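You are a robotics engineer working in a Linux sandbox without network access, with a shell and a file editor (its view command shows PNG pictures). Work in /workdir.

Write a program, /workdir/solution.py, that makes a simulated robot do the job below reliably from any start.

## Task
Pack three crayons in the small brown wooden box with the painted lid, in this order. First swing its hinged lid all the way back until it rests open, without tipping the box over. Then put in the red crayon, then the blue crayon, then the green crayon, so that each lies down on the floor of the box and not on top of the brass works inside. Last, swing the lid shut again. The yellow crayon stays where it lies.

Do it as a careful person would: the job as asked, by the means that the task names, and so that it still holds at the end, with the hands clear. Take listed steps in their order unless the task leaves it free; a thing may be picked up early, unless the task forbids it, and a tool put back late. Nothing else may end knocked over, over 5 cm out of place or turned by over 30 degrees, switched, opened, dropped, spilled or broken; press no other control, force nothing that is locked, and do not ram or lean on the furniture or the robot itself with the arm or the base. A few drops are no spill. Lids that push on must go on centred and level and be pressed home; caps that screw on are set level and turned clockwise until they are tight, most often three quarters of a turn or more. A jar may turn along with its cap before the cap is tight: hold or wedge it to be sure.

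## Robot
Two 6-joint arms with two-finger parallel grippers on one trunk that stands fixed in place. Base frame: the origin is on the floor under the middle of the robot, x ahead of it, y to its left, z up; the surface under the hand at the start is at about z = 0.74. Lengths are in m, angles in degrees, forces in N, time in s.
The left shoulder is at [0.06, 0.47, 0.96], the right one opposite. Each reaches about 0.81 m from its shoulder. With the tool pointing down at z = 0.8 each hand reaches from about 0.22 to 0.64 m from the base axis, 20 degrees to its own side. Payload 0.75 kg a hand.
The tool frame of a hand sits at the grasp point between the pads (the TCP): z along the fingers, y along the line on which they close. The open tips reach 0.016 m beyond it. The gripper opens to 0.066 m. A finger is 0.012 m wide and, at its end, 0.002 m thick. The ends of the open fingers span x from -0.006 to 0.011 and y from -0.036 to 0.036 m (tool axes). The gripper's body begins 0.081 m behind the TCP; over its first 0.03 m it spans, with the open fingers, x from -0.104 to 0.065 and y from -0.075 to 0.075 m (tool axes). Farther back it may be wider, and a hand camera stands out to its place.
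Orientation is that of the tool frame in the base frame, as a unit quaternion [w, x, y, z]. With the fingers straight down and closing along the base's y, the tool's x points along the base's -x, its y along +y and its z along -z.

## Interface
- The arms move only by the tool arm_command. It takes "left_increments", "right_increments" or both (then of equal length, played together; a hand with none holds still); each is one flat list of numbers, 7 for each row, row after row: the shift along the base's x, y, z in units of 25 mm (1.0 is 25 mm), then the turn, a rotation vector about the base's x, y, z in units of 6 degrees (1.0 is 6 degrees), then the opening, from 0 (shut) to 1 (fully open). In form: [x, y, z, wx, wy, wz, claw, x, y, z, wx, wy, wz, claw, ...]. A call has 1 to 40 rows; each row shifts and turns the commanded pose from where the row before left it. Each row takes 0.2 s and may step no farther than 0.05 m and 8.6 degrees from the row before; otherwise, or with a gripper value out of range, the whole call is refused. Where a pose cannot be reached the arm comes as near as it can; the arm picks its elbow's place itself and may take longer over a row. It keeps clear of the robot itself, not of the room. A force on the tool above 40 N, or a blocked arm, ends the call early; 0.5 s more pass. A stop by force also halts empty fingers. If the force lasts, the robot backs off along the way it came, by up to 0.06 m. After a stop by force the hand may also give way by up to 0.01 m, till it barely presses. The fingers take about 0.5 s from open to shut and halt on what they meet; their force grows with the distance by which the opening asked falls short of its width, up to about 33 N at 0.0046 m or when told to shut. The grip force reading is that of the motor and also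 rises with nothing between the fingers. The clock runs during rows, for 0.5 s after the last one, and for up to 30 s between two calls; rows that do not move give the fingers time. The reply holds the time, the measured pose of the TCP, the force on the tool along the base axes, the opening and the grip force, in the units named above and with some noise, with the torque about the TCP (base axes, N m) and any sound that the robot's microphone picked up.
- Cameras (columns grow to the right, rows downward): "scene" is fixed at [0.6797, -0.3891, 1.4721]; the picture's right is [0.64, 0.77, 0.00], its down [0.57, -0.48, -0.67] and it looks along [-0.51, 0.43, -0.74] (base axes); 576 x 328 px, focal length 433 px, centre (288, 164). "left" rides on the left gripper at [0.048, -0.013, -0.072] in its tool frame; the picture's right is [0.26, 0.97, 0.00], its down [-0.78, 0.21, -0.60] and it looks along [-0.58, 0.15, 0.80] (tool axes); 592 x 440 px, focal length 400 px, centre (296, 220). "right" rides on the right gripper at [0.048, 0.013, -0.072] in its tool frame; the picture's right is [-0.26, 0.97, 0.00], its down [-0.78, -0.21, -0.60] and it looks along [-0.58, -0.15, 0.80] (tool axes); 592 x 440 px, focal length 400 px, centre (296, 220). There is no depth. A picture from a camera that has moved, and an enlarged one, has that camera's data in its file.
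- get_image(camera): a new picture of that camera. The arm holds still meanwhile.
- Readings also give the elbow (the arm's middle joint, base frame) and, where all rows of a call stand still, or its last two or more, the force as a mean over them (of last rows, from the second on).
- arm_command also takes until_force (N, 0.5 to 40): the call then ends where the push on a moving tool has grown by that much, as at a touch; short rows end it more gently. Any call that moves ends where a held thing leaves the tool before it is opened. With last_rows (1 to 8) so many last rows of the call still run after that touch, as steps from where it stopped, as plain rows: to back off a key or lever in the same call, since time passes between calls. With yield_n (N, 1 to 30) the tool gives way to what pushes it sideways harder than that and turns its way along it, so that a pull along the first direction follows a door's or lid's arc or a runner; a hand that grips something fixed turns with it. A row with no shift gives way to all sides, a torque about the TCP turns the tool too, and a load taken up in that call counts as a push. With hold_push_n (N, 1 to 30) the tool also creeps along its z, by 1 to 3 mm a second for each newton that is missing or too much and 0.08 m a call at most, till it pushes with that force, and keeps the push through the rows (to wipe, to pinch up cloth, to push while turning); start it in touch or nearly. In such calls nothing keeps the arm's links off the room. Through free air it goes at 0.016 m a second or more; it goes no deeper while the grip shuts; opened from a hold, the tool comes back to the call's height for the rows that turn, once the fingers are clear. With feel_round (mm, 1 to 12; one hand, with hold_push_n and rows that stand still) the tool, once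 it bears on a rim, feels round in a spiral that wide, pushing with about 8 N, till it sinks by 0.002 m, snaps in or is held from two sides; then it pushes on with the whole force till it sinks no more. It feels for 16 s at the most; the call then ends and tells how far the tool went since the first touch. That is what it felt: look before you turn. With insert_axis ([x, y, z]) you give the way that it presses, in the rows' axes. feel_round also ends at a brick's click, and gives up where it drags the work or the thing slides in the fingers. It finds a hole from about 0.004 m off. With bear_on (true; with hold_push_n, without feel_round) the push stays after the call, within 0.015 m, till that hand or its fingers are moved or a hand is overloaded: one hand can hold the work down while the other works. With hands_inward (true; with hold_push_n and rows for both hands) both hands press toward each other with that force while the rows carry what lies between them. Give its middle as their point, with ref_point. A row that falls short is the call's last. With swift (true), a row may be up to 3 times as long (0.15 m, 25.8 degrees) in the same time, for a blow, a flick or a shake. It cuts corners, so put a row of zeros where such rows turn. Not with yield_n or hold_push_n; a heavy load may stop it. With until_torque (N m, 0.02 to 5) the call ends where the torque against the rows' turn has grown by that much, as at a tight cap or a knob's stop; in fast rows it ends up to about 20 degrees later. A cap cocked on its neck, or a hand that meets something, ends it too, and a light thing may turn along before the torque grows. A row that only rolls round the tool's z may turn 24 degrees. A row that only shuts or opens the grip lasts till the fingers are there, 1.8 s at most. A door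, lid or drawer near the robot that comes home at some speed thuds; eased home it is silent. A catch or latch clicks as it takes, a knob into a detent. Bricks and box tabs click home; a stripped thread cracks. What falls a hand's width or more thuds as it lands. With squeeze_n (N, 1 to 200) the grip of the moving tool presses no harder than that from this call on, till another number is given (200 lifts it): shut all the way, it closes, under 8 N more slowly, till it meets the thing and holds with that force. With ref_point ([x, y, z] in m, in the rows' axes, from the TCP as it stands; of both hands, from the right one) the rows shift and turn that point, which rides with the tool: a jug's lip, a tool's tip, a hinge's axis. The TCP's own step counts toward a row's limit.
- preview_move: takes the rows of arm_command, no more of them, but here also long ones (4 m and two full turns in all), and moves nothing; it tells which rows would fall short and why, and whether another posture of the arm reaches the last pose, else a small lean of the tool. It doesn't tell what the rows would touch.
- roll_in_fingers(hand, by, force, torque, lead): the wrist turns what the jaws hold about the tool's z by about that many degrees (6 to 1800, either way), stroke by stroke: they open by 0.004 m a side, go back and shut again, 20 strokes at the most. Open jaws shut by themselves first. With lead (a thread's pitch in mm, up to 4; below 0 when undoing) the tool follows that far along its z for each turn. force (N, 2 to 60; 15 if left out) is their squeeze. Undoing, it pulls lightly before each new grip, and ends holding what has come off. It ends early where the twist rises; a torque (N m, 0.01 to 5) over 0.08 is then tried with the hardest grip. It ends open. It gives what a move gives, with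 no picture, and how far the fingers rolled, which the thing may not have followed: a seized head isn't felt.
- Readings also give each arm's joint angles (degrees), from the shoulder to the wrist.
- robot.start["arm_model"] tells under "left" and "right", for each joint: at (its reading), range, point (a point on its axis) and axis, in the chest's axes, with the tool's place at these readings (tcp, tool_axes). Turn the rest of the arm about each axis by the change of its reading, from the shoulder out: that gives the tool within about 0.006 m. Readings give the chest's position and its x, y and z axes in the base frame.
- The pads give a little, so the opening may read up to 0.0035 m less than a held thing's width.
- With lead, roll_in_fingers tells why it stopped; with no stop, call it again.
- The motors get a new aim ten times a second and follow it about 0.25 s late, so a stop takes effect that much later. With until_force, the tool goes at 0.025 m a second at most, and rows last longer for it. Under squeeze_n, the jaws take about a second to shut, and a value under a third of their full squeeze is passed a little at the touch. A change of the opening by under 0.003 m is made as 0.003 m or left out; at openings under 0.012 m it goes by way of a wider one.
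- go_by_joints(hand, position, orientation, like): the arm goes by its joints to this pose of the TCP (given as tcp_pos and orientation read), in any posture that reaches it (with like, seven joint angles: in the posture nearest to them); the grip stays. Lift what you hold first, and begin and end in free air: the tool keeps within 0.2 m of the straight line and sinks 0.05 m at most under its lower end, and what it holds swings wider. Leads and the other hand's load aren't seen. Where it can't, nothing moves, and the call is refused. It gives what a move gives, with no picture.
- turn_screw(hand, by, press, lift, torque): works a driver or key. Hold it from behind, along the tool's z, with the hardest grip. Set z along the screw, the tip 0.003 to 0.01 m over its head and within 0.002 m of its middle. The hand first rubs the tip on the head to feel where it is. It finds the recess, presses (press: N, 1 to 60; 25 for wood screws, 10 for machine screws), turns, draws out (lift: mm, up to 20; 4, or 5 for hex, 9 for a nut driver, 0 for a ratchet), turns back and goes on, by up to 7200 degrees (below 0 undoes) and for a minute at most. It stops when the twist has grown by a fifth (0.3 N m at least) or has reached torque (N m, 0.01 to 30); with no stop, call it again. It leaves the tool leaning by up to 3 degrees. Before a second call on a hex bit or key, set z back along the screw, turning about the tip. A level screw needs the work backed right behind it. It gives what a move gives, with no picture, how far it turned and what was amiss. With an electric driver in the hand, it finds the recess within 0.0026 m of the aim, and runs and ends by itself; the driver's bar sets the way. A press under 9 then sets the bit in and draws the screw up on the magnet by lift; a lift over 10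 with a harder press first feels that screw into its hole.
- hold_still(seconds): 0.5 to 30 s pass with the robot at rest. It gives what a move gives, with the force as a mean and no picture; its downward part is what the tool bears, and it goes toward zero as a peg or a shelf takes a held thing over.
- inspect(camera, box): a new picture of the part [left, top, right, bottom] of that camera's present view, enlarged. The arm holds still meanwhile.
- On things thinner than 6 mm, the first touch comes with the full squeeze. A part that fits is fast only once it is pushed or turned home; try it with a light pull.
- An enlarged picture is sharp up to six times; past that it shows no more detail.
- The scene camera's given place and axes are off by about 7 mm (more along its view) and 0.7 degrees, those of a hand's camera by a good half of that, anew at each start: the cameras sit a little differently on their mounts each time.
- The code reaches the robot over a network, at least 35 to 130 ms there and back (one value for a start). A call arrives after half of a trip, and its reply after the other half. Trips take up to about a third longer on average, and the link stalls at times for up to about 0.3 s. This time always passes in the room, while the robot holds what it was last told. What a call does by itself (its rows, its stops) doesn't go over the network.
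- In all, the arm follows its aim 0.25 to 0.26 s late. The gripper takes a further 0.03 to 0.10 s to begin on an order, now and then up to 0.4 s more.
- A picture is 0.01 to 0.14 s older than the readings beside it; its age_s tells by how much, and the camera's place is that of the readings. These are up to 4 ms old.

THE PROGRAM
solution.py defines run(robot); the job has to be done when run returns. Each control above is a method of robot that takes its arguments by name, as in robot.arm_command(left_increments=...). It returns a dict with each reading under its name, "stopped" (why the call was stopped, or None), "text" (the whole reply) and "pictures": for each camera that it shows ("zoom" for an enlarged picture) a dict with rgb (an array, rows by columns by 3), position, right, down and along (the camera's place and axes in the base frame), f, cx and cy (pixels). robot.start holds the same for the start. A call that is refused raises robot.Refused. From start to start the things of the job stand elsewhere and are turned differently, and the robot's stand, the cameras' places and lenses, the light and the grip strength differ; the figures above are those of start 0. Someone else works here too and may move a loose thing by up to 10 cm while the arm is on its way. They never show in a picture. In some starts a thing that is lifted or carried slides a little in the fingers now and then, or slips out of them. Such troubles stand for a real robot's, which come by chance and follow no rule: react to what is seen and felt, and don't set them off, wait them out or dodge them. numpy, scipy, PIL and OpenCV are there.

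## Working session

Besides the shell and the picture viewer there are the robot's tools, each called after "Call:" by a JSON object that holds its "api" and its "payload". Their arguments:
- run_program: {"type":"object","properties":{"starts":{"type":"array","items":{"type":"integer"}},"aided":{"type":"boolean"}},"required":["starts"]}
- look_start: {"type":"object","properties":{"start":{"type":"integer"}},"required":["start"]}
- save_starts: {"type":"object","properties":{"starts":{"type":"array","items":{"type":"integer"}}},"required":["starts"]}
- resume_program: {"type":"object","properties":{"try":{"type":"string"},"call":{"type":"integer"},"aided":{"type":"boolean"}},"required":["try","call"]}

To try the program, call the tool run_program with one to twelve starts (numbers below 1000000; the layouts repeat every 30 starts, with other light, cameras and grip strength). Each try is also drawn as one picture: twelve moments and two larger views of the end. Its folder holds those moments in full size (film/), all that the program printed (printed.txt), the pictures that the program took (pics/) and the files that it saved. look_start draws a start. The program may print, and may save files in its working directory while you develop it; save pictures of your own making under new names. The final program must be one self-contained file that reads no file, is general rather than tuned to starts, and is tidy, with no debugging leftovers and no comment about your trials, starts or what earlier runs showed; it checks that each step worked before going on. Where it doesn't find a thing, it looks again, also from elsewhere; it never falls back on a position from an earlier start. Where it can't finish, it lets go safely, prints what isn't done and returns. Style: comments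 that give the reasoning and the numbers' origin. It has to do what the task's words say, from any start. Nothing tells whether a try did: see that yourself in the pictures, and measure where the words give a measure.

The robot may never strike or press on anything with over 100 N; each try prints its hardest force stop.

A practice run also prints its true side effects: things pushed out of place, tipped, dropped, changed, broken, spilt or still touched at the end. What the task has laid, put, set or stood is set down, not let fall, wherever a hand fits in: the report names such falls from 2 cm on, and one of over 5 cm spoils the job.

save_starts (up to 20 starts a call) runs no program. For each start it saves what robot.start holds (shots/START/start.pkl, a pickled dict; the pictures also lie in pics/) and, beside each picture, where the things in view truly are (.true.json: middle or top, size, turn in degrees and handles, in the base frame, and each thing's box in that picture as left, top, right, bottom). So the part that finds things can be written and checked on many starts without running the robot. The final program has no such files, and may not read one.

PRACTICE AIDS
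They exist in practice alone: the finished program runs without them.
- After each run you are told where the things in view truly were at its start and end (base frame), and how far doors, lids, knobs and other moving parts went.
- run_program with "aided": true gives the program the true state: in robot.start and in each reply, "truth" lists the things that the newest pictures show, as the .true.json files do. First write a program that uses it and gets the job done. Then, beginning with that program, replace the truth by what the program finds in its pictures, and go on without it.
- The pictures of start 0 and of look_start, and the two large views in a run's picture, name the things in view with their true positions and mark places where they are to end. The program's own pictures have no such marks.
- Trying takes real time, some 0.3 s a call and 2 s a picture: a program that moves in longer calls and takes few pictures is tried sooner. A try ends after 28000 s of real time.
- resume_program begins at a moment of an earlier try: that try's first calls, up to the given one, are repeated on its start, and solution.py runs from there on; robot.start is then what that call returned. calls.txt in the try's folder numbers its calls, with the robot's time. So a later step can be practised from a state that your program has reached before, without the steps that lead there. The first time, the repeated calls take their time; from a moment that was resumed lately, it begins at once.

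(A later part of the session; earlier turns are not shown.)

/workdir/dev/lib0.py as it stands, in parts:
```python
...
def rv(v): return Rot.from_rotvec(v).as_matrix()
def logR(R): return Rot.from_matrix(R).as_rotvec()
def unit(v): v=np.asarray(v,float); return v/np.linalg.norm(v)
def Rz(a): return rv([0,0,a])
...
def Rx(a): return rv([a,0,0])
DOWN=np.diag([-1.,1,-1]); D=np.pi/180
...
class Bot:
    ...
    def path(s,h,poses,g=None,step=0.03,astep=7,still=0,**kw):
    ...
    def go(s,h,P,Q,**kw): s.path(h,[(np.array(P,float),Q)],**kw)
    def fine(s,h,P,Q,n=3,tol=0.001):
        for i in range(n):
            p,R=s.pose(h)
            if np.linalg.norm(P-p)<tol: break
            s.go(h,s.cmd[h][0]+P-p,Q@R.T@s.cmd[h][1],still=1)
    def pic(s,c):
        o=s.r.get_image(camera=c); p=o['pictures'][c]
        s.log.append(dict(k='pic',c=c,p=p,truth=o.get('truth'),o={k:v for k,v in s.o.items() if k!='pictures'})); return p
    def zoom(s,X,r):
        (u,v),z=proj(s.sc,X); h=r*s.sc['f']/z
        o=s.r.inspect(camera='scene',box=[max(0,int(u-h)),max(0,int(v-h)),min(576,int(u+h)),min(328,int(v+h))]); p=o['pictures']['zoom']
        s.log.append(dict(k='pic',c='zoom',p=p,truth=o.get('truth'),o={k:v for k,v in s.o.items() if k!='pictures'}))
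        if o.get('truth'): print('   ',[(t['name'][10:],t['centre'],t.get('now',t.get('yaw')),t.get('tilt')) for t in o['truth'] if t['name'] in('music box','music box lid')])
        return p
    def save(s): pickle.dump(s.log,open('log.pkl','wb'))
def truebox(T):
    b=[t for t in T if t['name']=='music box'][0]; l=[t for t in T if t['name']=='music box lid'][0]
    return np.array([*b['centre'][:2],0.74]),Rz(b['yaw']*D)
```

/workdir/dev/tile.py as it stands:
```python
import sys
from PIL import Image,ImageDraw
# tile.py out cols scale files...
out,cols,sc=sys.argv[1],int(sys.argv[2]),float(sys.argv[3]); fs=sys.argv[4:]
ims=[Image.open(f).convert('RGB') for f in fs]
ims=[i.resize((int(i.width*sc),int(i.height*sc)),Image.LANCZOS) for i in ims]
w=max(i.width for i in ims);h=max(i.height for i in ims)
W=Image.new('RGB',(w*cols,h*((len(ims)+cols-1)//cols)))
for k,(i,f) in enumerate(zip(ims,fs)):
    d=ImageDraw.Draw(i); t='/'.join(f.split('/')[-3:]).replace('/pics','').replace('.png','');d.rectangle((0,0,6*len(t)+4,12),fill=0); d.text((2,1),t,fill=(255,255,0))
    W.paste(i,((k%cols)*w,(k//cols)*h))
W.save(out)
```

View /workdir/tmp/a.png

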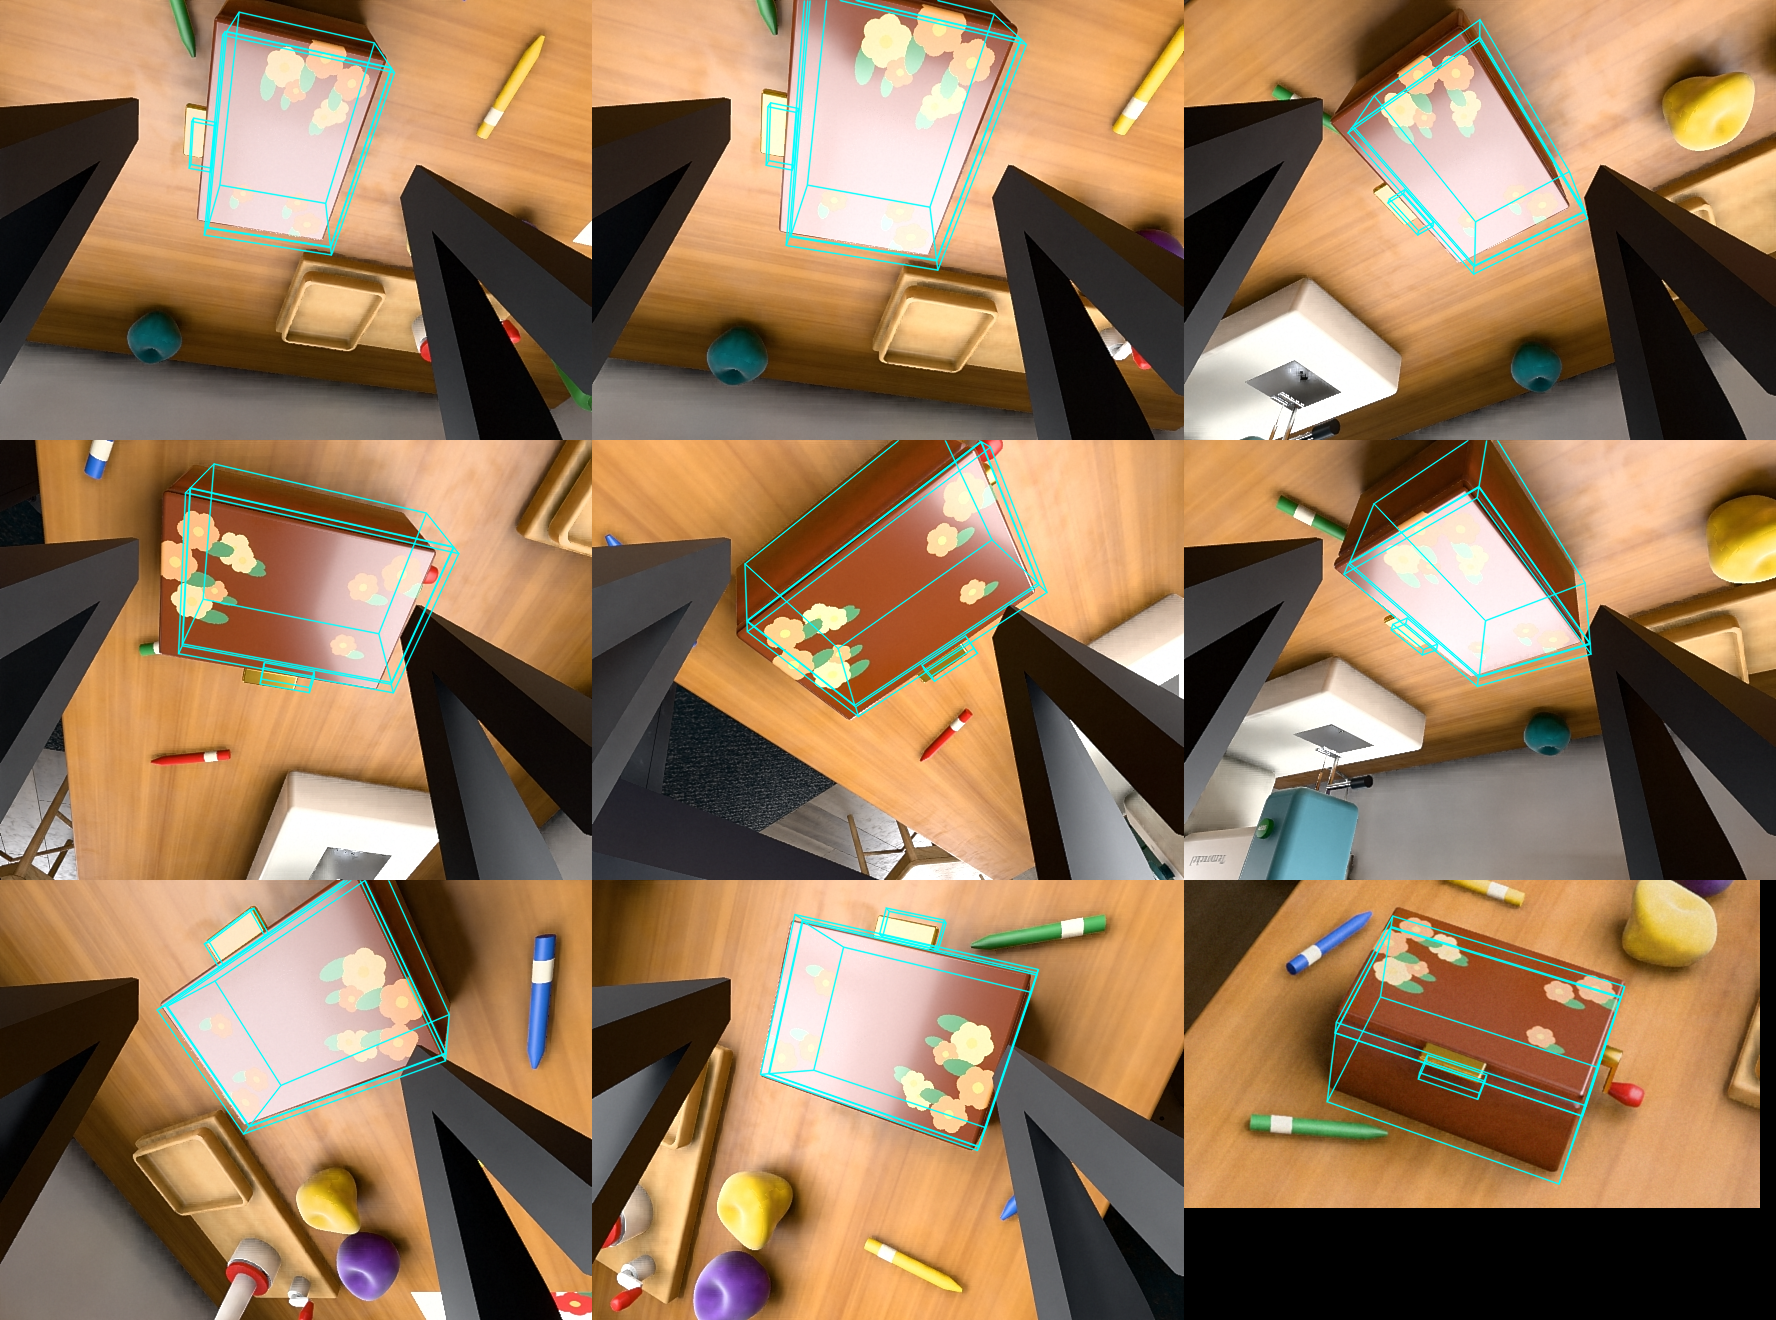

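```bash
cd /workdir; cat > solution.py <<'E'
import sys; sys.path.insert(0,'/workdir/dev')
from lib0 import *
def run(robot):
    b=Bot(robot); c,B=truebox(robot.start['truth'])
    b.go('right',[0.25,-0.35,1.1],DOWN)
    h='left'
    Q=B@Rz(-90*D)@DOWN
    Q2=B@Rz(90*D)@DOWN
    if abs(logR(Q2@DOWN.T@Rz(45*D))[2])<150*D: Q=Q2
    piv=np.array([0,0.056,0.071]); g=np.array([0,-0.067,0.076])
    tip=np.array([0.002,0,0.012])
    def at(a): return c+B@(piv+Rx(-a*D)@(g-piv))-Q@tip
    b.go(h,at(0)+[0,0,0.12],Q)
    b.go(h,at(0)+[0,0,0.025],Q,still=2); b.fine(h,at(0)+[0,0,0.025],Q);b.pic(h)
    b.go(h,b.cmd[h][0]-[0,0,0.025],b.cmd[h][1],still=2); b.fine(h,at(0),Q); b.pic(h); b.zoom(at(0),0.05)
    b.path(h,[],g=0,still=6,squeeze_n=12);b.pic(h); b.zoom(at(0),0.05)
    for a0 in (0,25,50,75):
        b.path(h,[(at(a)+[0,0,0.012*(1 if a<80 else 0.5)],Q) for a in np.linspace(a0+2.5,a0+25,10)])
        b.zoom(c+[0,0,0.08],0.12)
    b.pic(h)
    b.path(h,[],g=1,still=4)
    b.go(h,b.cmd[h][0]+[0,0,0.06],Q); b.pic(h)
    b.go(h,c+[0,0,0.22]+B@[-0.05,-0.02,0]*np.sign(B[0,0]),B@Rz(0 if B[0,0]>0 else np.pi)@DOWN); b.pic(h)
    b.go(h,[0.3,0.3,1.1],DOWN)
    b.zoom(c+[0,0,0.06],0.11)
    b.save()
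E
```

```text
(no output)
```

Call:
{"api": "run_program", "payload": {"starts": [11,28], "aided": true}}

```text
start 11: the program ran to its end; ended at 39 s after 31 calls; force stops 0; side effects: none; picture: runs/006_start11/film.png
truly, at the start (base frame, m): music box lid middle [0.493, 0.111, 0.816], turned to -0.0 degrees (shut 0.0, open 100.0); wax crayon middle [0.341, -0.172, 0.745], turned 160.0 degrees; music box middle [0.494, 0.112, 0.775], turned -25.0 degrees; wax crayon middle [0.288, 0.188, 0.745], turned 8.0 degrees; wax crayon middle [0.3, -0.005, 0.745], turned -91.0 degrees; sewing run button middle [0.555, -0.26, 0.93], slid to -0.0 (shut 0.0, open 0.003); sewing needle bar middle [0.604, -0.255, 0.875], slid to 0.0004 (shut 0.0, open 0.022); presser foot middle [0.621, -0.214, 0.858], slid to 0.0003 (shut 0.0, open 0.016); wax crayon middle [0.38, 0.27, 0.745], turned 90.0 degrees; music box crank middle [0.589, 0.088, 0.769], turned to -0.0 degrees (shut 0.0, open 360.0); wool ball middle [0.533, 0.274, 0.764], turned 91.0 degrees; wool ball middle [0.531, 0.368, 0.767], turned 90.0 degrees; sewing machine middle [0.603, -0.365, 0.876], turned -90.0 degrees
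truly, at the end (base frame, m): music box lid middle [0.516, 0.182, 0.867], turned to 99.8 degrees (shut 0.0, open 100.0); wax crayon middle [0.341, -0.172, 0.745], turned 160.0 degrees; music box middle [0.487, 0.118, 0.775], turned -25.0 degrees; wax crayon middle [0.288, 0.188, 0.745], turned 8.0 degrees; wax crayon middle [0.3, -0.005, 0.745], turned -91.0 degrees; sewing run button middle [0.555, -0.26, 0.93], slid to -0.0 (shut 0.0, open 0.003); wax crayon middle [0.38, 0.27, 0.745], turned 90.0 degrees; stitch dial middle [0.535, -0.515, 0.9], turned to 0.0 degrees (shut 0.0, open 180.0); wool ball middle [0.533, 0.274, 0.764], turned 91.0 degrees; music box barrel middle [0.494, 0.134, 0.778], turned to -0.0 degrees (shut 0.0, open 360.0); wool ball middle [0.531, 0.368, 0.767], turned 90.0 degrees; sewing machine middle [0.603, -0.365, 0.876], turned -90.0 degrees; sewing machine switch middle [0.506, -0.515, 0.77], turned to -10.0 degrees (shut -10.0, open 10.0)
truly, parts that move: music box lid turns from 0 (shut) to 100 (open) degrees: -0 at the start, -0 to 100 on the way, 99.8 at the end; sewing run button slides from 0 (shut) to 3 (open) mm: -0 at the start, -0 to -0 on the way, -0 at the end; sewing needle bar slides from 0 (shut) to 22 (open) mm: 0.4 at the start, 0.4 to 0.4 on the way, 0.4 at the end; presser foot slides from 0 (shut) to 16 (open) mm: 0.3 at the start, 0.3 to 0.3 on the way, 0.3 at the end; music box crank turns from 0 (shut) to 360 (open) degrees: -0 at the start, -0 to -0 on the way, -0 at the end; winder cone turns from 0 (shut) to 360 (open) degrees: 0 at the start, 0 to 0 on the way, 0 at the end; wool winder crank turns from 0 (shut) to 360 (open) degrees: 0 at the start, 0 to 0 on the way, 0 at the end; music box barrel turns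 from 0 (shut) to 360 (open) degrees: -0 at the start, -0 to -0 on the way, -0 at the end
 [ 0.9 -0.6 -2.2] F [5.3, -6.1, 3.8] w 0.066 gf 0.1 q [45.8, 57.6, 0.0, 41.2, 0.1, 81.4, 110.8] []
t=12.8 left at [0.4648 0.0539 0.8239] err [-9.5  5.7  1. ] [ 1.2 -0.3 -2.2] F [-12.1, 11.8, 0.6] w 0.066 gf 0.0 q [45.7, 57.7, 0.0, 41.2, 0.1, 81.5, 110.7] []
t=13.8 left at [0.4654 0.0543 0.8251] err [-10.7   6.9  -1.9] [ 1.4  0.1 -2.2] F [-17.6, 17.6, -1.5] w 0.066 gf 0.1 q [45.6, 57.7, 0.0, 40.9, 0.2, 81.7, 110.6] []
    [('lid', [0.493, 0.111, 0.816], -0.0, None), ('', [0.494, 0.112, 0.775], -25.0, 0)]
t=17.6 left at [0.4659 0.0547 0.8222] err [-10.2   7.3  -4.8] [ 1.3  0.  -2.3] F [5.2, -6.1, -0.7] w 0.0398 gf 9.6 q [45.6, 57.7, 0.0, 41.6, 0.2, 81.0, 110.3] []
    [('lid', [0.493, 0.112, 0.816], 0.1, None), ('', [0.493, 0.113, 0.775], -25.0, 0)]
t=20.4 left at [0.4598 0.0728 0.869 ] err [-12.5   7.4 -22.5] [ 2.7  1.5 -3. ] F [0.4, -1.7, -9.1] w 0.0396 gf 9.4 q [45.1, 52.7, 0.0, 42.2, -0.9, 87.9, 107.2] []
    [('lid', [0.487, 0.125, 0.838], 22.5, None), ('', [0.484, 0.12, 0.775], -28.0, 0)]
t=23.1 left at [0.4767 0.0996 0.9126] err [-10.    3.2 -19.8] [ 2.1  1.2 -2.3] F [23.9, -22.8, -1.2] w 0.0398 gf 10.5 q [41.9, 49.0, 0.0, 40.9, -0.8, 92.3, 104.5] []
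    [('lid', [0.495, 0.138, 0.857], 48.6, None), ('', [0.485, 0.118, 0.775], -25.0, 0)]
t=25.9 left at [0.4982 0.1412 0.9371] err [ -8.9   1.1 -18. ] [ 1.9  1.2 -2.6] F [21.4, -17.7, 0.0] w 0.0398 gf 10.3 q [37.1, 45.4, 0.0, 42.9, -0.8, 93.8, 99.5] []
    [('lid', [0.506, 0.158, 0.868], 74.0, None), ('', [0.486, 0.117, 0.775], -25.0, 0)]
t=28.6 left at [0.5208 0.1914 0.9373] err [ -8.8   3.  -12. ] [ 1.6  1.1 -2.2] F [24.8, -17.3, 4.2] w 0.0396 gf 10.3 q [31.4, 41.9, 0.0, 49.3, -0.7, 90.5, 94.3] []
    [('lid', [0.517, 0.182, 0.866], 100.0, None), ('', [0.487, 0.118, 0.775], -25.0, 0)]
t=31.3 left at [0.5207 0.1912 0.9374] err [ -8.9   2.8 -11.9] [ 1.6  1.1 -2.2] F [0.7, -0.3, -0.7] w 0.0656 gf 0.1 q [31.5, 41.9, 0.0, 49.4, -0.7, 90.5, 94.3] []
t=32.5 left at [0.5218 0.1936 1.0132] err [-7.8  5.2  3.9] [ 0.6 -0.3 -2.1] F [-25.3, 15.5, -9.9] w 0.0656 gf 0.1 q [31.1, 42.9, 0.0, 32.9, -0.6, 104.3, 93.9] []
t=35.8 left at [0.4351 0.1213 0.9488] err [ -5.1   6.3 -11.2] [ 0.9  1.9 -1.5] F [19.7, -18.0, 1.8] w 0.0656 gf 0.0 q [42.7, 34.8, 0.0, 59.8, 0.6, 87.4, 16.1] []
t=38.5 left at [0.2979 0.2996 1.1041] err [-2.1 -0.4  4.1] [-0.2  0.5 -2.5] F [10.5, -7.6, 6.0] w 0.0656 gf 0.0 q [35.3, -12.0, 0.0, 94.8, 0.4, 97.5, 32.9] []
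    [('lid', [0.516, 0.182, 0.867], 99.8, None), ('', [0.487, 0.118, 0.775], -25.0, 0)]

start 28: the program ran to its end; ended at 41 s after 32 calls; force stops 0; side effects: none; picture: runs/006_start28/film.png
truly, at the start (base frame, m): music box lid middle [0.438, 0.036, 0.816], turned to -0.0 degrees (shut 0.0, open 100.0); wax crayon middle [0.342, -0.285, 0.745], turned 13.0 degrees; music box middle [0.437, 0.035, 0.775], turned 133.0 degrees; wax crayon middle [0.306, 0.182, 0.745], turned -56.0 degrees; wax crayon middle [0.264, -0.011, 0.745], turned 5.0 degrees; music box crank middle [0.358, 0.093, 0.769], turned to -0.0 degrees (shut 0.0, open 360.0); sewing run button middle [0.505, -0.26, 0.93], slid to -0.0 (shut 0.0, open 0.003); wax crayon middle [0.33, 0.27, 0.745], turned 90.0 degrees; wool ball middle [0.483, 0.274, 0.764], turned 91.0 degrees; presser foot middle [0.571, -0.214, 0.858], slid to 0.0003 (shut 0.0, open 0.016); wool ball middle [0.482, 0.368, 0.767], turned 90.0 degrees; winder cone middle [0.63, 0.35, 0.825], turned to 0.0 degrees (shut 0.0, open 360.0)
truly, at the end (base frame, m): music box lid middle [0.373, 0.036, 0.86], turned to 53.3 degrees (shut 0.0, open 100.0); wax crayon middle [0.342, -0.285, 0.745], turned 13.0 degrees; music box middle [0.391, 0.055, 0.775], turned 137.0 degrees; wax crayon middle [0.306, 0.182, 0.745], turned -56.0 degrees; wax crayon middle [0.264, -0.011, 0.745], turned 5.0 degrees; wax crayon middle [0.33, 0.27, 0.745], turned 90.0 degrees; sewing run button middle [0.505, -0.26, 0.93], slid to -0.0 (shut 0.0, open 0.003); wool ball middle [0.483, 0.274, 0.764], turned 91.0 degrees; wool ball middle [0.482, 0.368, 0.767], turned 90.0 degrees; music box crank middle [0.308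, 0.107, 0.769], turned to 0.0 degrees (shut 0.0, open 360.0); bobbin winder middle [0.56, -0.49, 1.014], slid to 0.0 (shut 0.0, open 0.02); stitch dial middle [0.485, -0.515, 0.9], turned to 0.0 degrees (shut 0.0, open 180.0); wool winder crank middle [0.578, 0.405, 0.795], turned to 0.0 degrees (shut 0.0, open 360.0); music box barrel middle [0.379, 0.042, 0.778], turned to 0.0 degrees (shut 0.0, open 360.0); sewing machine middle [0.552, -0.365, 0.876], turned -90.0 degrees; cotton patch middle [0.37, 0.55, 0.74], its own corners [[0.27, 0.65, 0.74], [0.27, 0.45, 0.74], [0.47, 0.45, 0.74], [0.47, 0.65, 0.74]], 100% lying open
truly, parts that move: music box lid turns from 0 (shut) to 100 (open) degrees: -0 at the start, -0 to 91.6 on the way, 53.3 at the end; music box crank turns from 0 (shut) to 360 (open) degrees: -0 at the start, -0 to -0 on the way, 0 at the end; sewing run button slides from 0 (shut) to 3 (open) mm: -0 at the start, -0 to -0 on the way, -0 at the end; presser foot slides from 0 (shut) to 16 (open) mm: 0.3 at the start, 0.3 to 0.3 on the way, 0.3 at the end; winder cone turns from 0 (shut) to 360 (open) degrees: 0 at the start, 0 to 0 on the way, 0 at the end; bobbin winder slides from 0 (shut) to 20 (open) mm: 0 at the start, 0 to 0 on the way, 0 at the end; wool winder crank turns from 0 (shut) to 360 (open) degrees: 0 at the start, 0 to 0 on the way, 0 at the end; music box barrel turns from 0 (shut) to 360 (open) degrees: -0 at the start, -0 to -0 on the way, 0 at the end
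.4, 55.7, 0.0, 44.6, 0.0, 79.8, -94.6] []
    [('lid', [0.438, 0.036, 0.816], -0.0, None), ('', [0.437, 0.035, 0.775], 133.0, 0)]
t=20.2 left at [0.4846 0.0811 0.8244] err [-8.   7.9  5.4] [1.  1.9 5.9] F [11.0, -7.6, 8.8] w 0.0403 gf 9.5 q [42.5, 56.5, 0.0, 43.4, 0.0, 80.9, -94.6] []
    [('lid', [0.437, 0.036, 0.816], -0.0, None), ('', [0.436, 0.035, 0.775], 133.0, 0)]
t=23.3 left at [0.4648 0.0788 0.8742] err [ -9.8   8.8 -17.3] [2.9 3.3 5.8] F [-6.7, 9.4, -8.4] w 0.04 gf 9.5 q [43.9, 54.4, 0.0, 38.1, 0.4, 91.9, -87.4] []
    [('lid', [0.425, 0.033, 0.839], 23.9, None), ('', [0.428, 0.037, 0.775], 140.0, 0)]
t=26.1 left at [0.4437 0.0544 0.915 ] err [ -5.9   7.6 -17.4] [2.5 3.  6.4] F [-5.4, 8.0, -9.6] w 0.04 gf 9.8 q [47.1, 55.4, 0.0, 28.4, 0.6, 100.1, -83.5] []
    [('lid', [0.413, 0.021, 0.858], 49.1, None), ('', [0.428, 0.038, 0.775], 140.0, 0)]
t=29.1 left at [0.4162 0.029  0.9393] err [  1.9  15.1 -15.8] [2.3 2.5 5.7] F [6.4, -8.5, -4.0] w 0.0397 gf 9.4 q [50.8, 59.7, 0.0, 15.0, 0.7, 108.6, -80.3] ['left hand out of reach, approached as far as the arm can: row 8 (row 8: the arm is stretched; short by 0.005 m and 0.0 degrees)']
    [('lid', [0.402, 0.012, 0.867], 73.0, None), ('', [0.43, 0.046, 0.775], 140.0, 0)]
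t=32.0 left at [3.812e-01 5.000e-04 9.441e-01] err [ 5.8 23.  -5.2] [1.5 1.7 5.7] F [-3.3, 8.3, -2.0] w 0.04 gf 10.0 q [55.4, 59.5, 0.0, 14.6, 0.6, 108.2, -75.8] ['left hand out of reach, approached as far as the arm can: row 10 (row 10: the arm is stretched; short by 0.006 m and 0.0 degrees)']
    [('lid', [0.38, -0.001, 0.868], 91.5, None), ('', [0.421, 0.045, 0.775], 138.0, 0)]
t=33.9 left at [ 3.806e-01 -3.000e-04  9.443e-01] err [ 5.2 22.2 -5. ] [1.4 1.9 6.2] F [0.5, -0.2, 1.6] w 0.0658 gf 0.0 q [55.4, 59.5, 0.0, 14.4, 0.8, 108.3, -75.2] []
t=34.8 left at [3.796e-01 8.000e-04 9.360e-01] err [  4.2  23.3 -73.3] [2.4 2.6 6.2] F [9.0, -12.3, -0.3] w 0.0658 gf 0.0 q [55.4, 60.0, 0.0, 15.2, 0.9, 108.2, -75.2] ['left hand out of reach, approached as far as the arm can: row 1 (row 1: the arm is stretched; short by 0.017 m and 0.0 degrees)']
t=38.1 left at [0.3888 0.0806 0.8889] err [  0.5  22.7 -71.1] [1.1 1.8 5.3] F [18.1, -20.2, 0.2] w 0.0658 gf 0.1 q [49.6, 36.6, 0.0, 68.2, 0.7, 77.3, 7.6] []
t=40.9 left at [0.3061 0.316  1.0455] err [  6.1  16.  -54.5] [-0.3  0.2  5.2] F [10.2, -7.8, 5.0] w 0.0658 gf 0.1 q [31.8, -12.9, 0.0, 106.8, 0.4, 86.0, 36.9] []
    [('lid', [0.373, 0.036, 0.86], 53.3, None), ('', [0.391, 0.055, 0.775], 137.0, 0)]
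```

```bash
cd /workdir; head -12 runs/006_start11/printed.txt | cut -c1-250; head -12 runs/006_start28/printed.txt | cut -c1-350; python3 dev/tile.py tmp/a.png 4 0.75 runs/006_start11/pics/0[0-9][1-9]_*.png runs/006_start11/pics/0[1-9]0_*.png; ls runs/006_start11/pics runs/006_start28/pics | grep png | tr '\n' ' '
```

```text
t=2.8 right at [ 0.2556 -0.3489  1.1051] err [5.6 1.1 5.1] [0.3 0.  0.1] F [9.9, 7.2, 7.0] w 0.066 gf 0.1 q [31.4, -23.9, 0.0, 105.0, 0.4, 98.7, 31.3] []
t=5.4 left at [0.46   0.0581 0.9539] err [-6.5  5.   5.9] [ 0.5 -0.6 -2.6] F [-7.4, 6.7, 0.3] w 0.066 gf 0.0 q [46.1, 58.8, 0.0, 14.0, -0.8, 107.1, 108.2] ['left hand out of reach, approached as far as the arm can: row 10 (row 10: the arm is stretche
t=7.2 left at [0.4576 0.0617 0.8421] err [ -8.9   8.6 -10.9] [ 2.   0.6 -2.3] F [18.7, -19.7, 0.3] w 0.066 gf 0.0 q [46.1, 54.6, 0.0, 43.8, -0.9, 83.3, 108.8] []
t=8.2 left at [0.4675 0.0509 0.8679] err [-8.   6.4  4. ] [ 1.1 -0.4 -2.3] F [-23.0, 22.4, -2.6] w 0.066 gf 0.3 q [45.9, 55.1, 0.0, 37.7, -0.1, 85.8, 110.8] []
t=9.2 left at [0.4665 0.0525 0.8533] err [-8.   5.8  4.3] [ 1.  -0.4 -2.2] F [-22.0, 22.3, -1.7] w 0.066 gf 0.0 q [45.8, 56.7, 0.0, 37.6, 0.0, 85.7, 110.9] []
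t=10.5 left at [0.4685 0.0508 0.833 ] err [-6.   4.1  9. ] [ 0.7 -0.9 -2.2] F [3.9, -4.4, 5.0] w 0.066 gf 0.0 q [45.8, 57.7, 0.0, 39.4, 0.0, 82.2, 110.9] []
t=11.6 left at [0.4647 0.0538 0.8241] err [-7.8  4.8  5.1] [ 0.9 -0.6 -2.2] F [5.3, -6.1, 3.8] w 0.066 gf 0.1 q [45.8, 57.6, 0.0, 41.2, 0.1, 81.4, 110.8] []
t=12.8 left at [0.4648 0.0539 0.8239] err [-9.5  5.7  1. ] [ 1.2 -0.3 -2.2] F [-12.1, 11.8, 0.6] w 0.066 gf 0.0 q [45.7, 57.7, 0.0, 41.2, 0.1, 81.5, 110.7] []
t=13.8 left at [0.4654 0.0543 0.8251] err [-10.7   6.9  -1.9] [ 1.4  0.1 -2.2] F [-17.6, 17.6, -1.5] w 0.066 gf 0.1 q [45.6, 57.7, 0.0, 40.9, 0.2, 81.7, 110.6] []
    [('lid', [0.493, 0.111, 0.816], -0.0, None), ('', [0.494, 0.112, 0.775], -25.0, 0)]
t=17.6 left at [0.4659 0.0547 0.8222] err [-10.2   7.3  -4.8] [ 1.3  0.  -2.3] F [5.2, -6.1, -0.7] w 0.0398 gf 9.6 q [45.6, 57.7, 0.0, 41.6, 0.2, 81.0, 110.3] []
    [('lid', [0.493, 0.112, 0.816], 0.1, None), ('', [0.493, 0.113, 0.775], -25.0, 0)]
t=2.2 right at [ 0.254  -0.3478  1.1017] err [4.  2.2 1.7] [ 0.3  0.1 -0.1] F [9.4, 6.5, 4.2] w 0.0661 gf 0.0 q [31.9, -24.0, 0.0, 105.6, 0.3, 98.3, 32.0] []
t=6.8 left at [0.4754 0.0819 0.9552] err [-9.1  2.6  7.2] [0.4 1.4 6. ] F [-6.7, 4.6, 0.3] w 0.0661 gf 0.1 q [42.8, 58.2, 0.0, 14.9, 0.7, 108.3, -87.9] ['left hand out of reach, approached as far as the arm can: row 20 (row 20: the arm is stretched; short by 0.009 m and 6.0 degrees)']
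t=8.7 left at [0.4709 0.0874 0.8557] err [-13.6   8.1   2.7] [1.7 2.6 6.2] F [-21.0, 19.9, -0.4] w 0.0661 gf 0.1 q [42.7, 52.6, 0.0, 44.9, 0.7, 85.5, -88.2] []
t=9.7 left at [0.4856 0.0766 0.8548] err [-12.6   5.3   4.5] [1.3 2.4 5.7] F [-8.5, 7.7, 1.4] w 0.0661 gf 0.0 q [42.7, 54.7, 0.0, 41.1, 0.1, 83.7, -94.7] []
t=10.8 left at [0.4854 0.0776 0.8525] err [-11.7   3.6   4. ] [1.  2.2 5.4] F [-25.2, 22.4, -3.3] w 0.0661 gf 0.1 q [42.7, 54.7, 0.0, 41.4, 0.1, 83.5, -94.7] []
t=11.8 left at [0.485  0.0791 0.8511] err [-11.3   3.4   2.1] [0.9 2.1 5.9] F [13.3, -12.9, 4.0] w 0.0661 gf 0.0 q [42.6, 54.7, 0.0, 41.9, -0.1, 83.4, -94.0] []
t=13.2 left at [0.4858 0.0787 0.8339] err [-10.5   3.    9.9] [0.5 1.6 5.9] F [7.4, -6.6, 6.1] w 0.0661 gf 0.2 q [42.6, 54.9, 0.0, 44.6, -0.2, 79.6, -94.0] []
t=14.2 left at [0.4858 0.0805 0.8286] err [-9.2  4.2 10.5] [0.5 1.4 6. ] F [7.6, -7.3, 5.6] w 0.0661 gf 0.1 q [42.5, 55.4, 0.0, 44.7, -0.2, 79.6, -94.5] []
t=15.3 left at [0.4857 0.0813 0.8265] err [-8.   6.1  9. ] [0.5 1.3 5.9] F [-18.7, 18.2, 2.4] w 0.0661 gf 0.0 q [42.4, 55.7, 0.0, 44.6, 0.0, 79.7, -94.6] []
t=16.3 left at [0.4856 0.0815 0.8263] err [-7.   8.3  7.3] [0.6 1.4 5.9] F [-19.2, 19.7, 1.0] w 0.0658 gf 0.0 q [42.4, 55.7, 0.0, 44.6, 0.0, 79.8, -94.6] []
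    [('lid', [0.438, 0.036, 0.816], -0.0, None), ('', [0.437, 0.035, 0.775], 133.0, 0)]
t=20.2 left at [0.4846 0.0811 0.8244] err [-8.   7.9  5.4] [1.  1.9 5.9] F [11.0, -7.6, 8.8] w 0.0403 gf 9.5 q [42.5, 56.5, 0.0, 43.4, 0.0, 80.9, -94.6] []
000_left.png 000_right.png 000_scene.png 007_left.png 013_left.png 014_zoom.png 017_left.png 018_zoom.png 020_zoom.png 023_zoom.png 025_zoom.png 028_zoom.png 029_left.png 032_left.png 035_left.png 037_zoom.png 000_left.png 000_right.png 000_scene.png 008_left.png 014_left.png 015_zoom.png 018_left.png 019_zoom.png 021_zoom.png 024_zoom.png 026_zoom.png 029_zoom.png 030_left.png 033_left.png 036_left.png 038_zoom.png 
```

View /workdir/tmp/a.png

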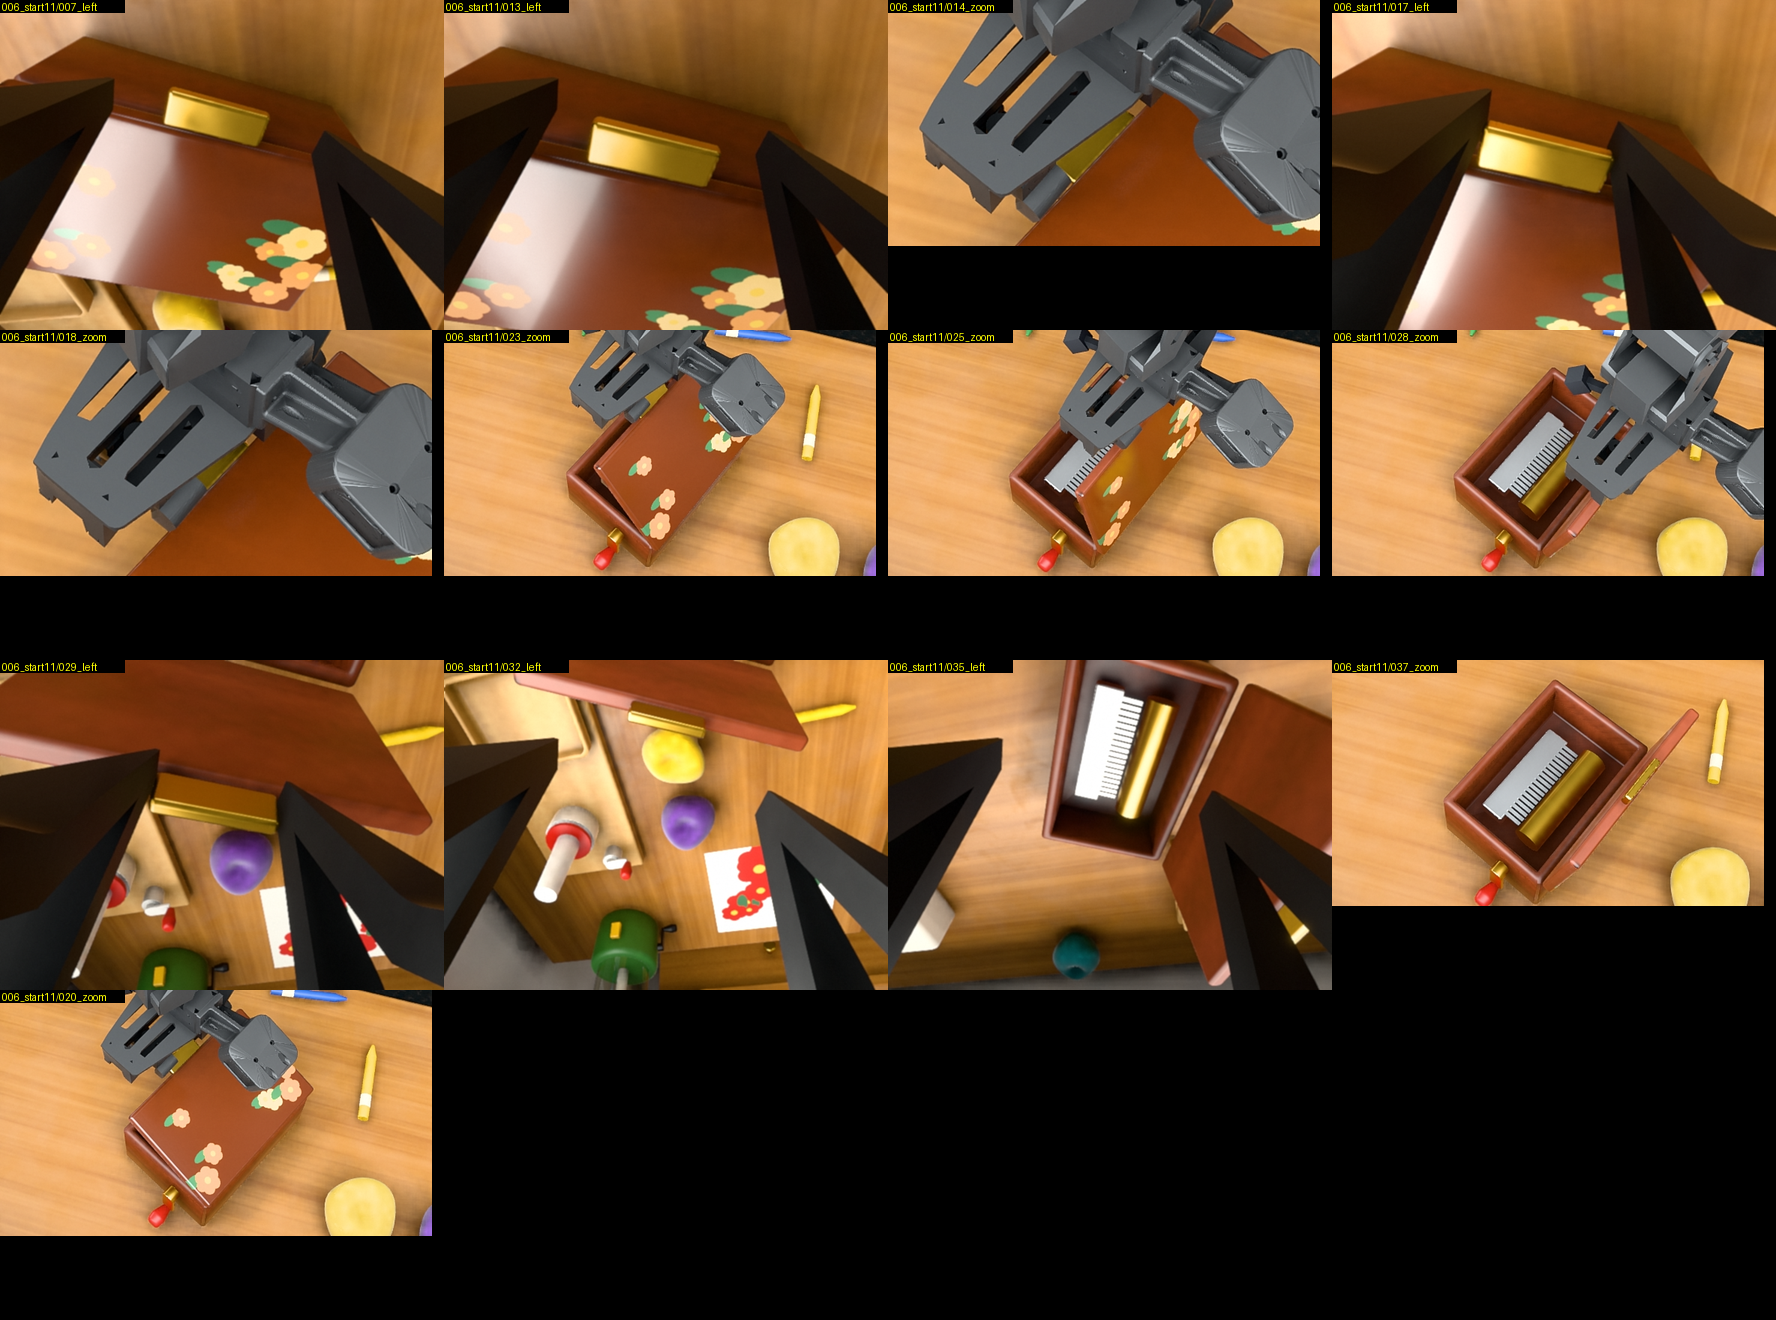

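```bash
cd /workdir; cat > solution.py <<'E'
import sys; sys.path.insert(0,'/workdir/dev')
from lib0 import *
def run(robot):
    print(robot.start.keys())
    robot.start.update(robot.hold_still(seconds=0.5)); robot.start['pictures']=robot.get_image(camera='scene')['pictures']
    b=Bot(robot); c,B=np.array([0.487,0.118,0.74]),Rz(-25*D)
    h='left'
    b.zoom(c+[0,0,0.04],0.06)
    look=unit([-0.58,0.15,0.8])*1+unit([0.78,-0.21,0.6])*0.2; look=unit(look); camp=np.array([0.048,-0.013,-0.072])
    out=unit(np.r_[(c-[0.06,0.47,0])[:2],0]); side=np.cross(out,[0,0,1])
    for yaw,tilt,dist in [(-25,0,.24),(-25,20,.24),(20,10,.24),(65,5,.23),(65,25,.24),(110,25,.24),(110,10,.22)]:
        Q=rv(side*tilt*D)@Rz(yaw*D)@DOWN
        P=c+[0,0,0.04]-Q@(look*dist+camp)
        b.go(h,P,Q,still=2); b.pic(h)
    b.go(h,[0.3,0.3,1.1],DOWN)
    b.zoom(c+[0,0,0.06],0.11)
    b.save()
E
```

```text
(no output)
```

Call:
{"api": "resume_program", "payload": {"try": "006_start11", "call": 30, "aided": true}}

```text
start 11: the program ran to its end; ended at 60 s after 19 calls; force stops 0; side effects: none; picture: runs/007_start11/film.png
truly, at the start (base frame, m): music box lid middle [0.493, 0.111, 0.816], turned to -0.0 degrees (shut 0.0, open 100.0); wax crayon middle [0.341, -0.172, 0.745], turned 160.0 degrees; music box middle [0.494, 0.112, 0.775], turned -25.0 degrees; wax crayon middle [0.288, 0.188, 0.745], turned 8.0 degrees; wax crayon middle [0.3, -0.005, 0.745], turned -91.0 degrees; sewing run button middle [0.555, -0.26, 0.93], slid to -0.0 (shut 0.0, open 0.003); sewing needle bar middle [0.604, -0.255, 0.875], slid to 0.0004 (shut 0.0, open 0.022); presser foot middle [0.621, -0.214, 0.858], slid to 0.0003 (shut 0.0, open 0.016); wax crayon middle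 [0.38, 0.27, 0.745], turned 90.0 degrees; music box crank middle [0.589, 0.088, 0.769], turned to -0.0 degrees (shut 0.0, open 360.0); wool ball middle [0.533, 0.274, 0.764], turned 91.0 degrees; wool ball middle [0.531, 0.368, 0.767], turned 90.0 degrees; sewing machine middle [0.603, -0.365, 0.876], turned -90.0 degrees
truly, at the end (base frame, m): music box lid middle [0.516, 0.182, 0.867], turned to 99.8 degrees (shut 0.0, open 100.0); wax crayon middle [0.341, -0.172, 0.745], turned 160.0 degrees; music box middle [0.487, 0.118, 0.775], turned -25.0 degrees; wax crayon middle [0.288, 0.188, 0.745], turned 8.0 degrees; wax crayon middle [0.3, -0.005, 0.745], turned -91.0 degrees; sewing run button middle [0.555, -0.26, 0.93], slid to -0.0 (shut 0.0, open 0.003); wax crayon middle [0.38, 0.27, 0.745], turned 90.0 degrees; stitch dial middle [0.535, -0.515, 0.9], turned to 0.0 degrees (shut 0.0, open 180.0); wool ball middle [0.533, 0.274, 0.764], turned 91.0 degrees; music box barrel middle [0.494, 0.134, 0.778], turned to -0.0 degrees (shut 0.0, open 360.0); wool ball middle [0.531, 0.368, 0.767], turned 90.0 degrees; sewing machine middle [0.603, -0.365, 0.876], turned -90.0 degrees; sewing machine switch middle [0.506, -0.515, 0.77], turned to -10.0 degrees (shut -10.0, open 10.0)
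truly, parts that move: music box lid turns from 0 (shut) to 100 (open) degrees: -0 at the start, -0 to 100 on the way, 99.8 at the end; sewing run button slides from 0 (shut) to 3 (open) mm: -0 at the start, -0 to -0 on the way, -0 at the end; sewing needle bar slides from 0 (shut) to 22 (open) mm: 0.4 at the start, 0.4 to 0.4 on the way, 0.4 at the end; presser foot slides from 0 (shut) to 16 (open) mm: 0.3 at the start, 0.3 to 0.3 on the way, 0.3 at the end; music box crank turns from 0 (shut) to 360 (open) degrees: -0 at the start, -0 to -0 on the way, -0 at the end; winder cone turns from 0 (shut) to 360 (open) degrees: 0 at the start, 0 to 0 on the way, 0 at the end; wool winder crank turns from 0 (shut) to 360 (open) degrees: 0 at the start, 0 to 0 on the way, 0 at the end; music box barrel turns from 0 (shut) to 360 (open) degrees: -0 at the start, -0 to -0 on the way, -0 at the end
dict_keys(['stopped', 'text', 'time', 'left_tcp_pos', 'left_orientation', 'left_contact_force', 'left_moment', 'left_grip_width', 'left_gripper_force', 'left_joint angles', 'left_elbow', 'right_tcp_pos', 'right_orientation', 'right_contact_force', 'right_moment', 'right_grip_width', 'right_gripper_force', 'right_joint angles', 'right_elbow', "left joints allow a turn about the tool's z of", 'chest position', 'chest axes', 'truth', 'pictures', 'arm_model'])
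    [('lid', [0.516, 0.182, 0.867], 99.8, None), ('', [0.487, 0.118, 0.775], -25.0, 0)]
t=42.9 left at [0.4301 0.1382 0.9271] err [-4.3  9.5  2.5] [-0.1  0.4  0.9] F [-13.6, 13.1, -2.8] w 0.0656 gf 0.1 q [41.7, 30.6, 0.0, 71.2, 0.4, 78.5, 17.5] []
t=44.6 left at [0.3929 0.1666 0.8897] err [ -5.6   8.3 -10. ] [0.7 1.3 0.4] F [10.9, -10.1, -2.9] w 0.0656 gf 0.1 q [42.7, 14.2, 0.0, 107.5, -1.2, 39.7, 18.9] []
t=47.1 left at [0.4178 0.1125 0.9206] err [-5.3  8.3  0.9] [ 0.6 -0.7  0.7] F [-12.7, 13.5, -3.7] w 0.0656 gf 0.0 q [45.8, 25.8, 0.0, 81.1, -2.3, 63.2, 67.1] []
t=49.7 left at [0.4613 0.0842 0.9173] err [-6.6  7.   0.2] [ 1.5 -0.2  0.2] F [-18.7, 17.0, -4.2] w 0.0656 gf 0.0 q [44.5, 41.7, 0.0, 53.7, -1.6, 80.6, 109.8] []
t=51.4 left at [0.423  0.1144 0.9075] err [ -4.3   8.6 -14.2] [2.2 1.2 0.9] F [12.9, -13.1, -0.4] w 0.0656 gf 0.1 q [45.9, 20.5, 0.0, 94.9, -5.4, 42.3, 114.8] []
t=53.9 left at [0.4596 0.1224 0.9333] err [-6.1  7.2  0.6] [1.7 0.6 0.4] F [-9.4, 7.0, -0.8] w 0.0656 gf 0.1 q [41.8, 21.9, 0.0, 87.4, -2.7, 47.3, 153.4] []
t=55.7 left at [0.4876 0.1003 0.9122] err [-6.7  5.5  0.1] [1.7 0.5 0.5] F [-18.8, 14.9, -4.1] w 0.0656 gf 0.0 q [41.3, 40.0, 0.0, 58.0, -1.4, 73.4, 152.0] []
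t=59.6 left at [0.3   0.3   1.102] err [0. 0. 2.] [0.2 0.5 0.7] F [8.8, -7.4, 2.8] w 0.0656 gf 0.1 q [35.2, -11.6, 0.0, 94.8, 0.1, 97.3, 35.9] []
    [('lid', [0.516, 0.182, 0.867], 99.8, None), ('', [0.487, 0.118, 0.775], -25.0, 0)]
```

```bash
cd /workdir; python3 - <<'E'
import pickle,numpy as np
from PIL import Image
L=[l for l in pickle.load(open('runs/007_start11/log.pkl','rb')) if l['k']=='pic']
ims=[]
for l in L:
    p=l['p']; im=np.zeros((440,592,3),np.uint8); im[:p['rgb'].shape[0],:p['rgb'].shape[1]]=(255*(p['rgb']/255)**0.7); ims.append(im)
Image.fromarray(np.vstack([np.hstack(ims[i:i+3]) for i in (0,3,6)])).save('tmp/a.png')
E
```

```text
(no output)
```

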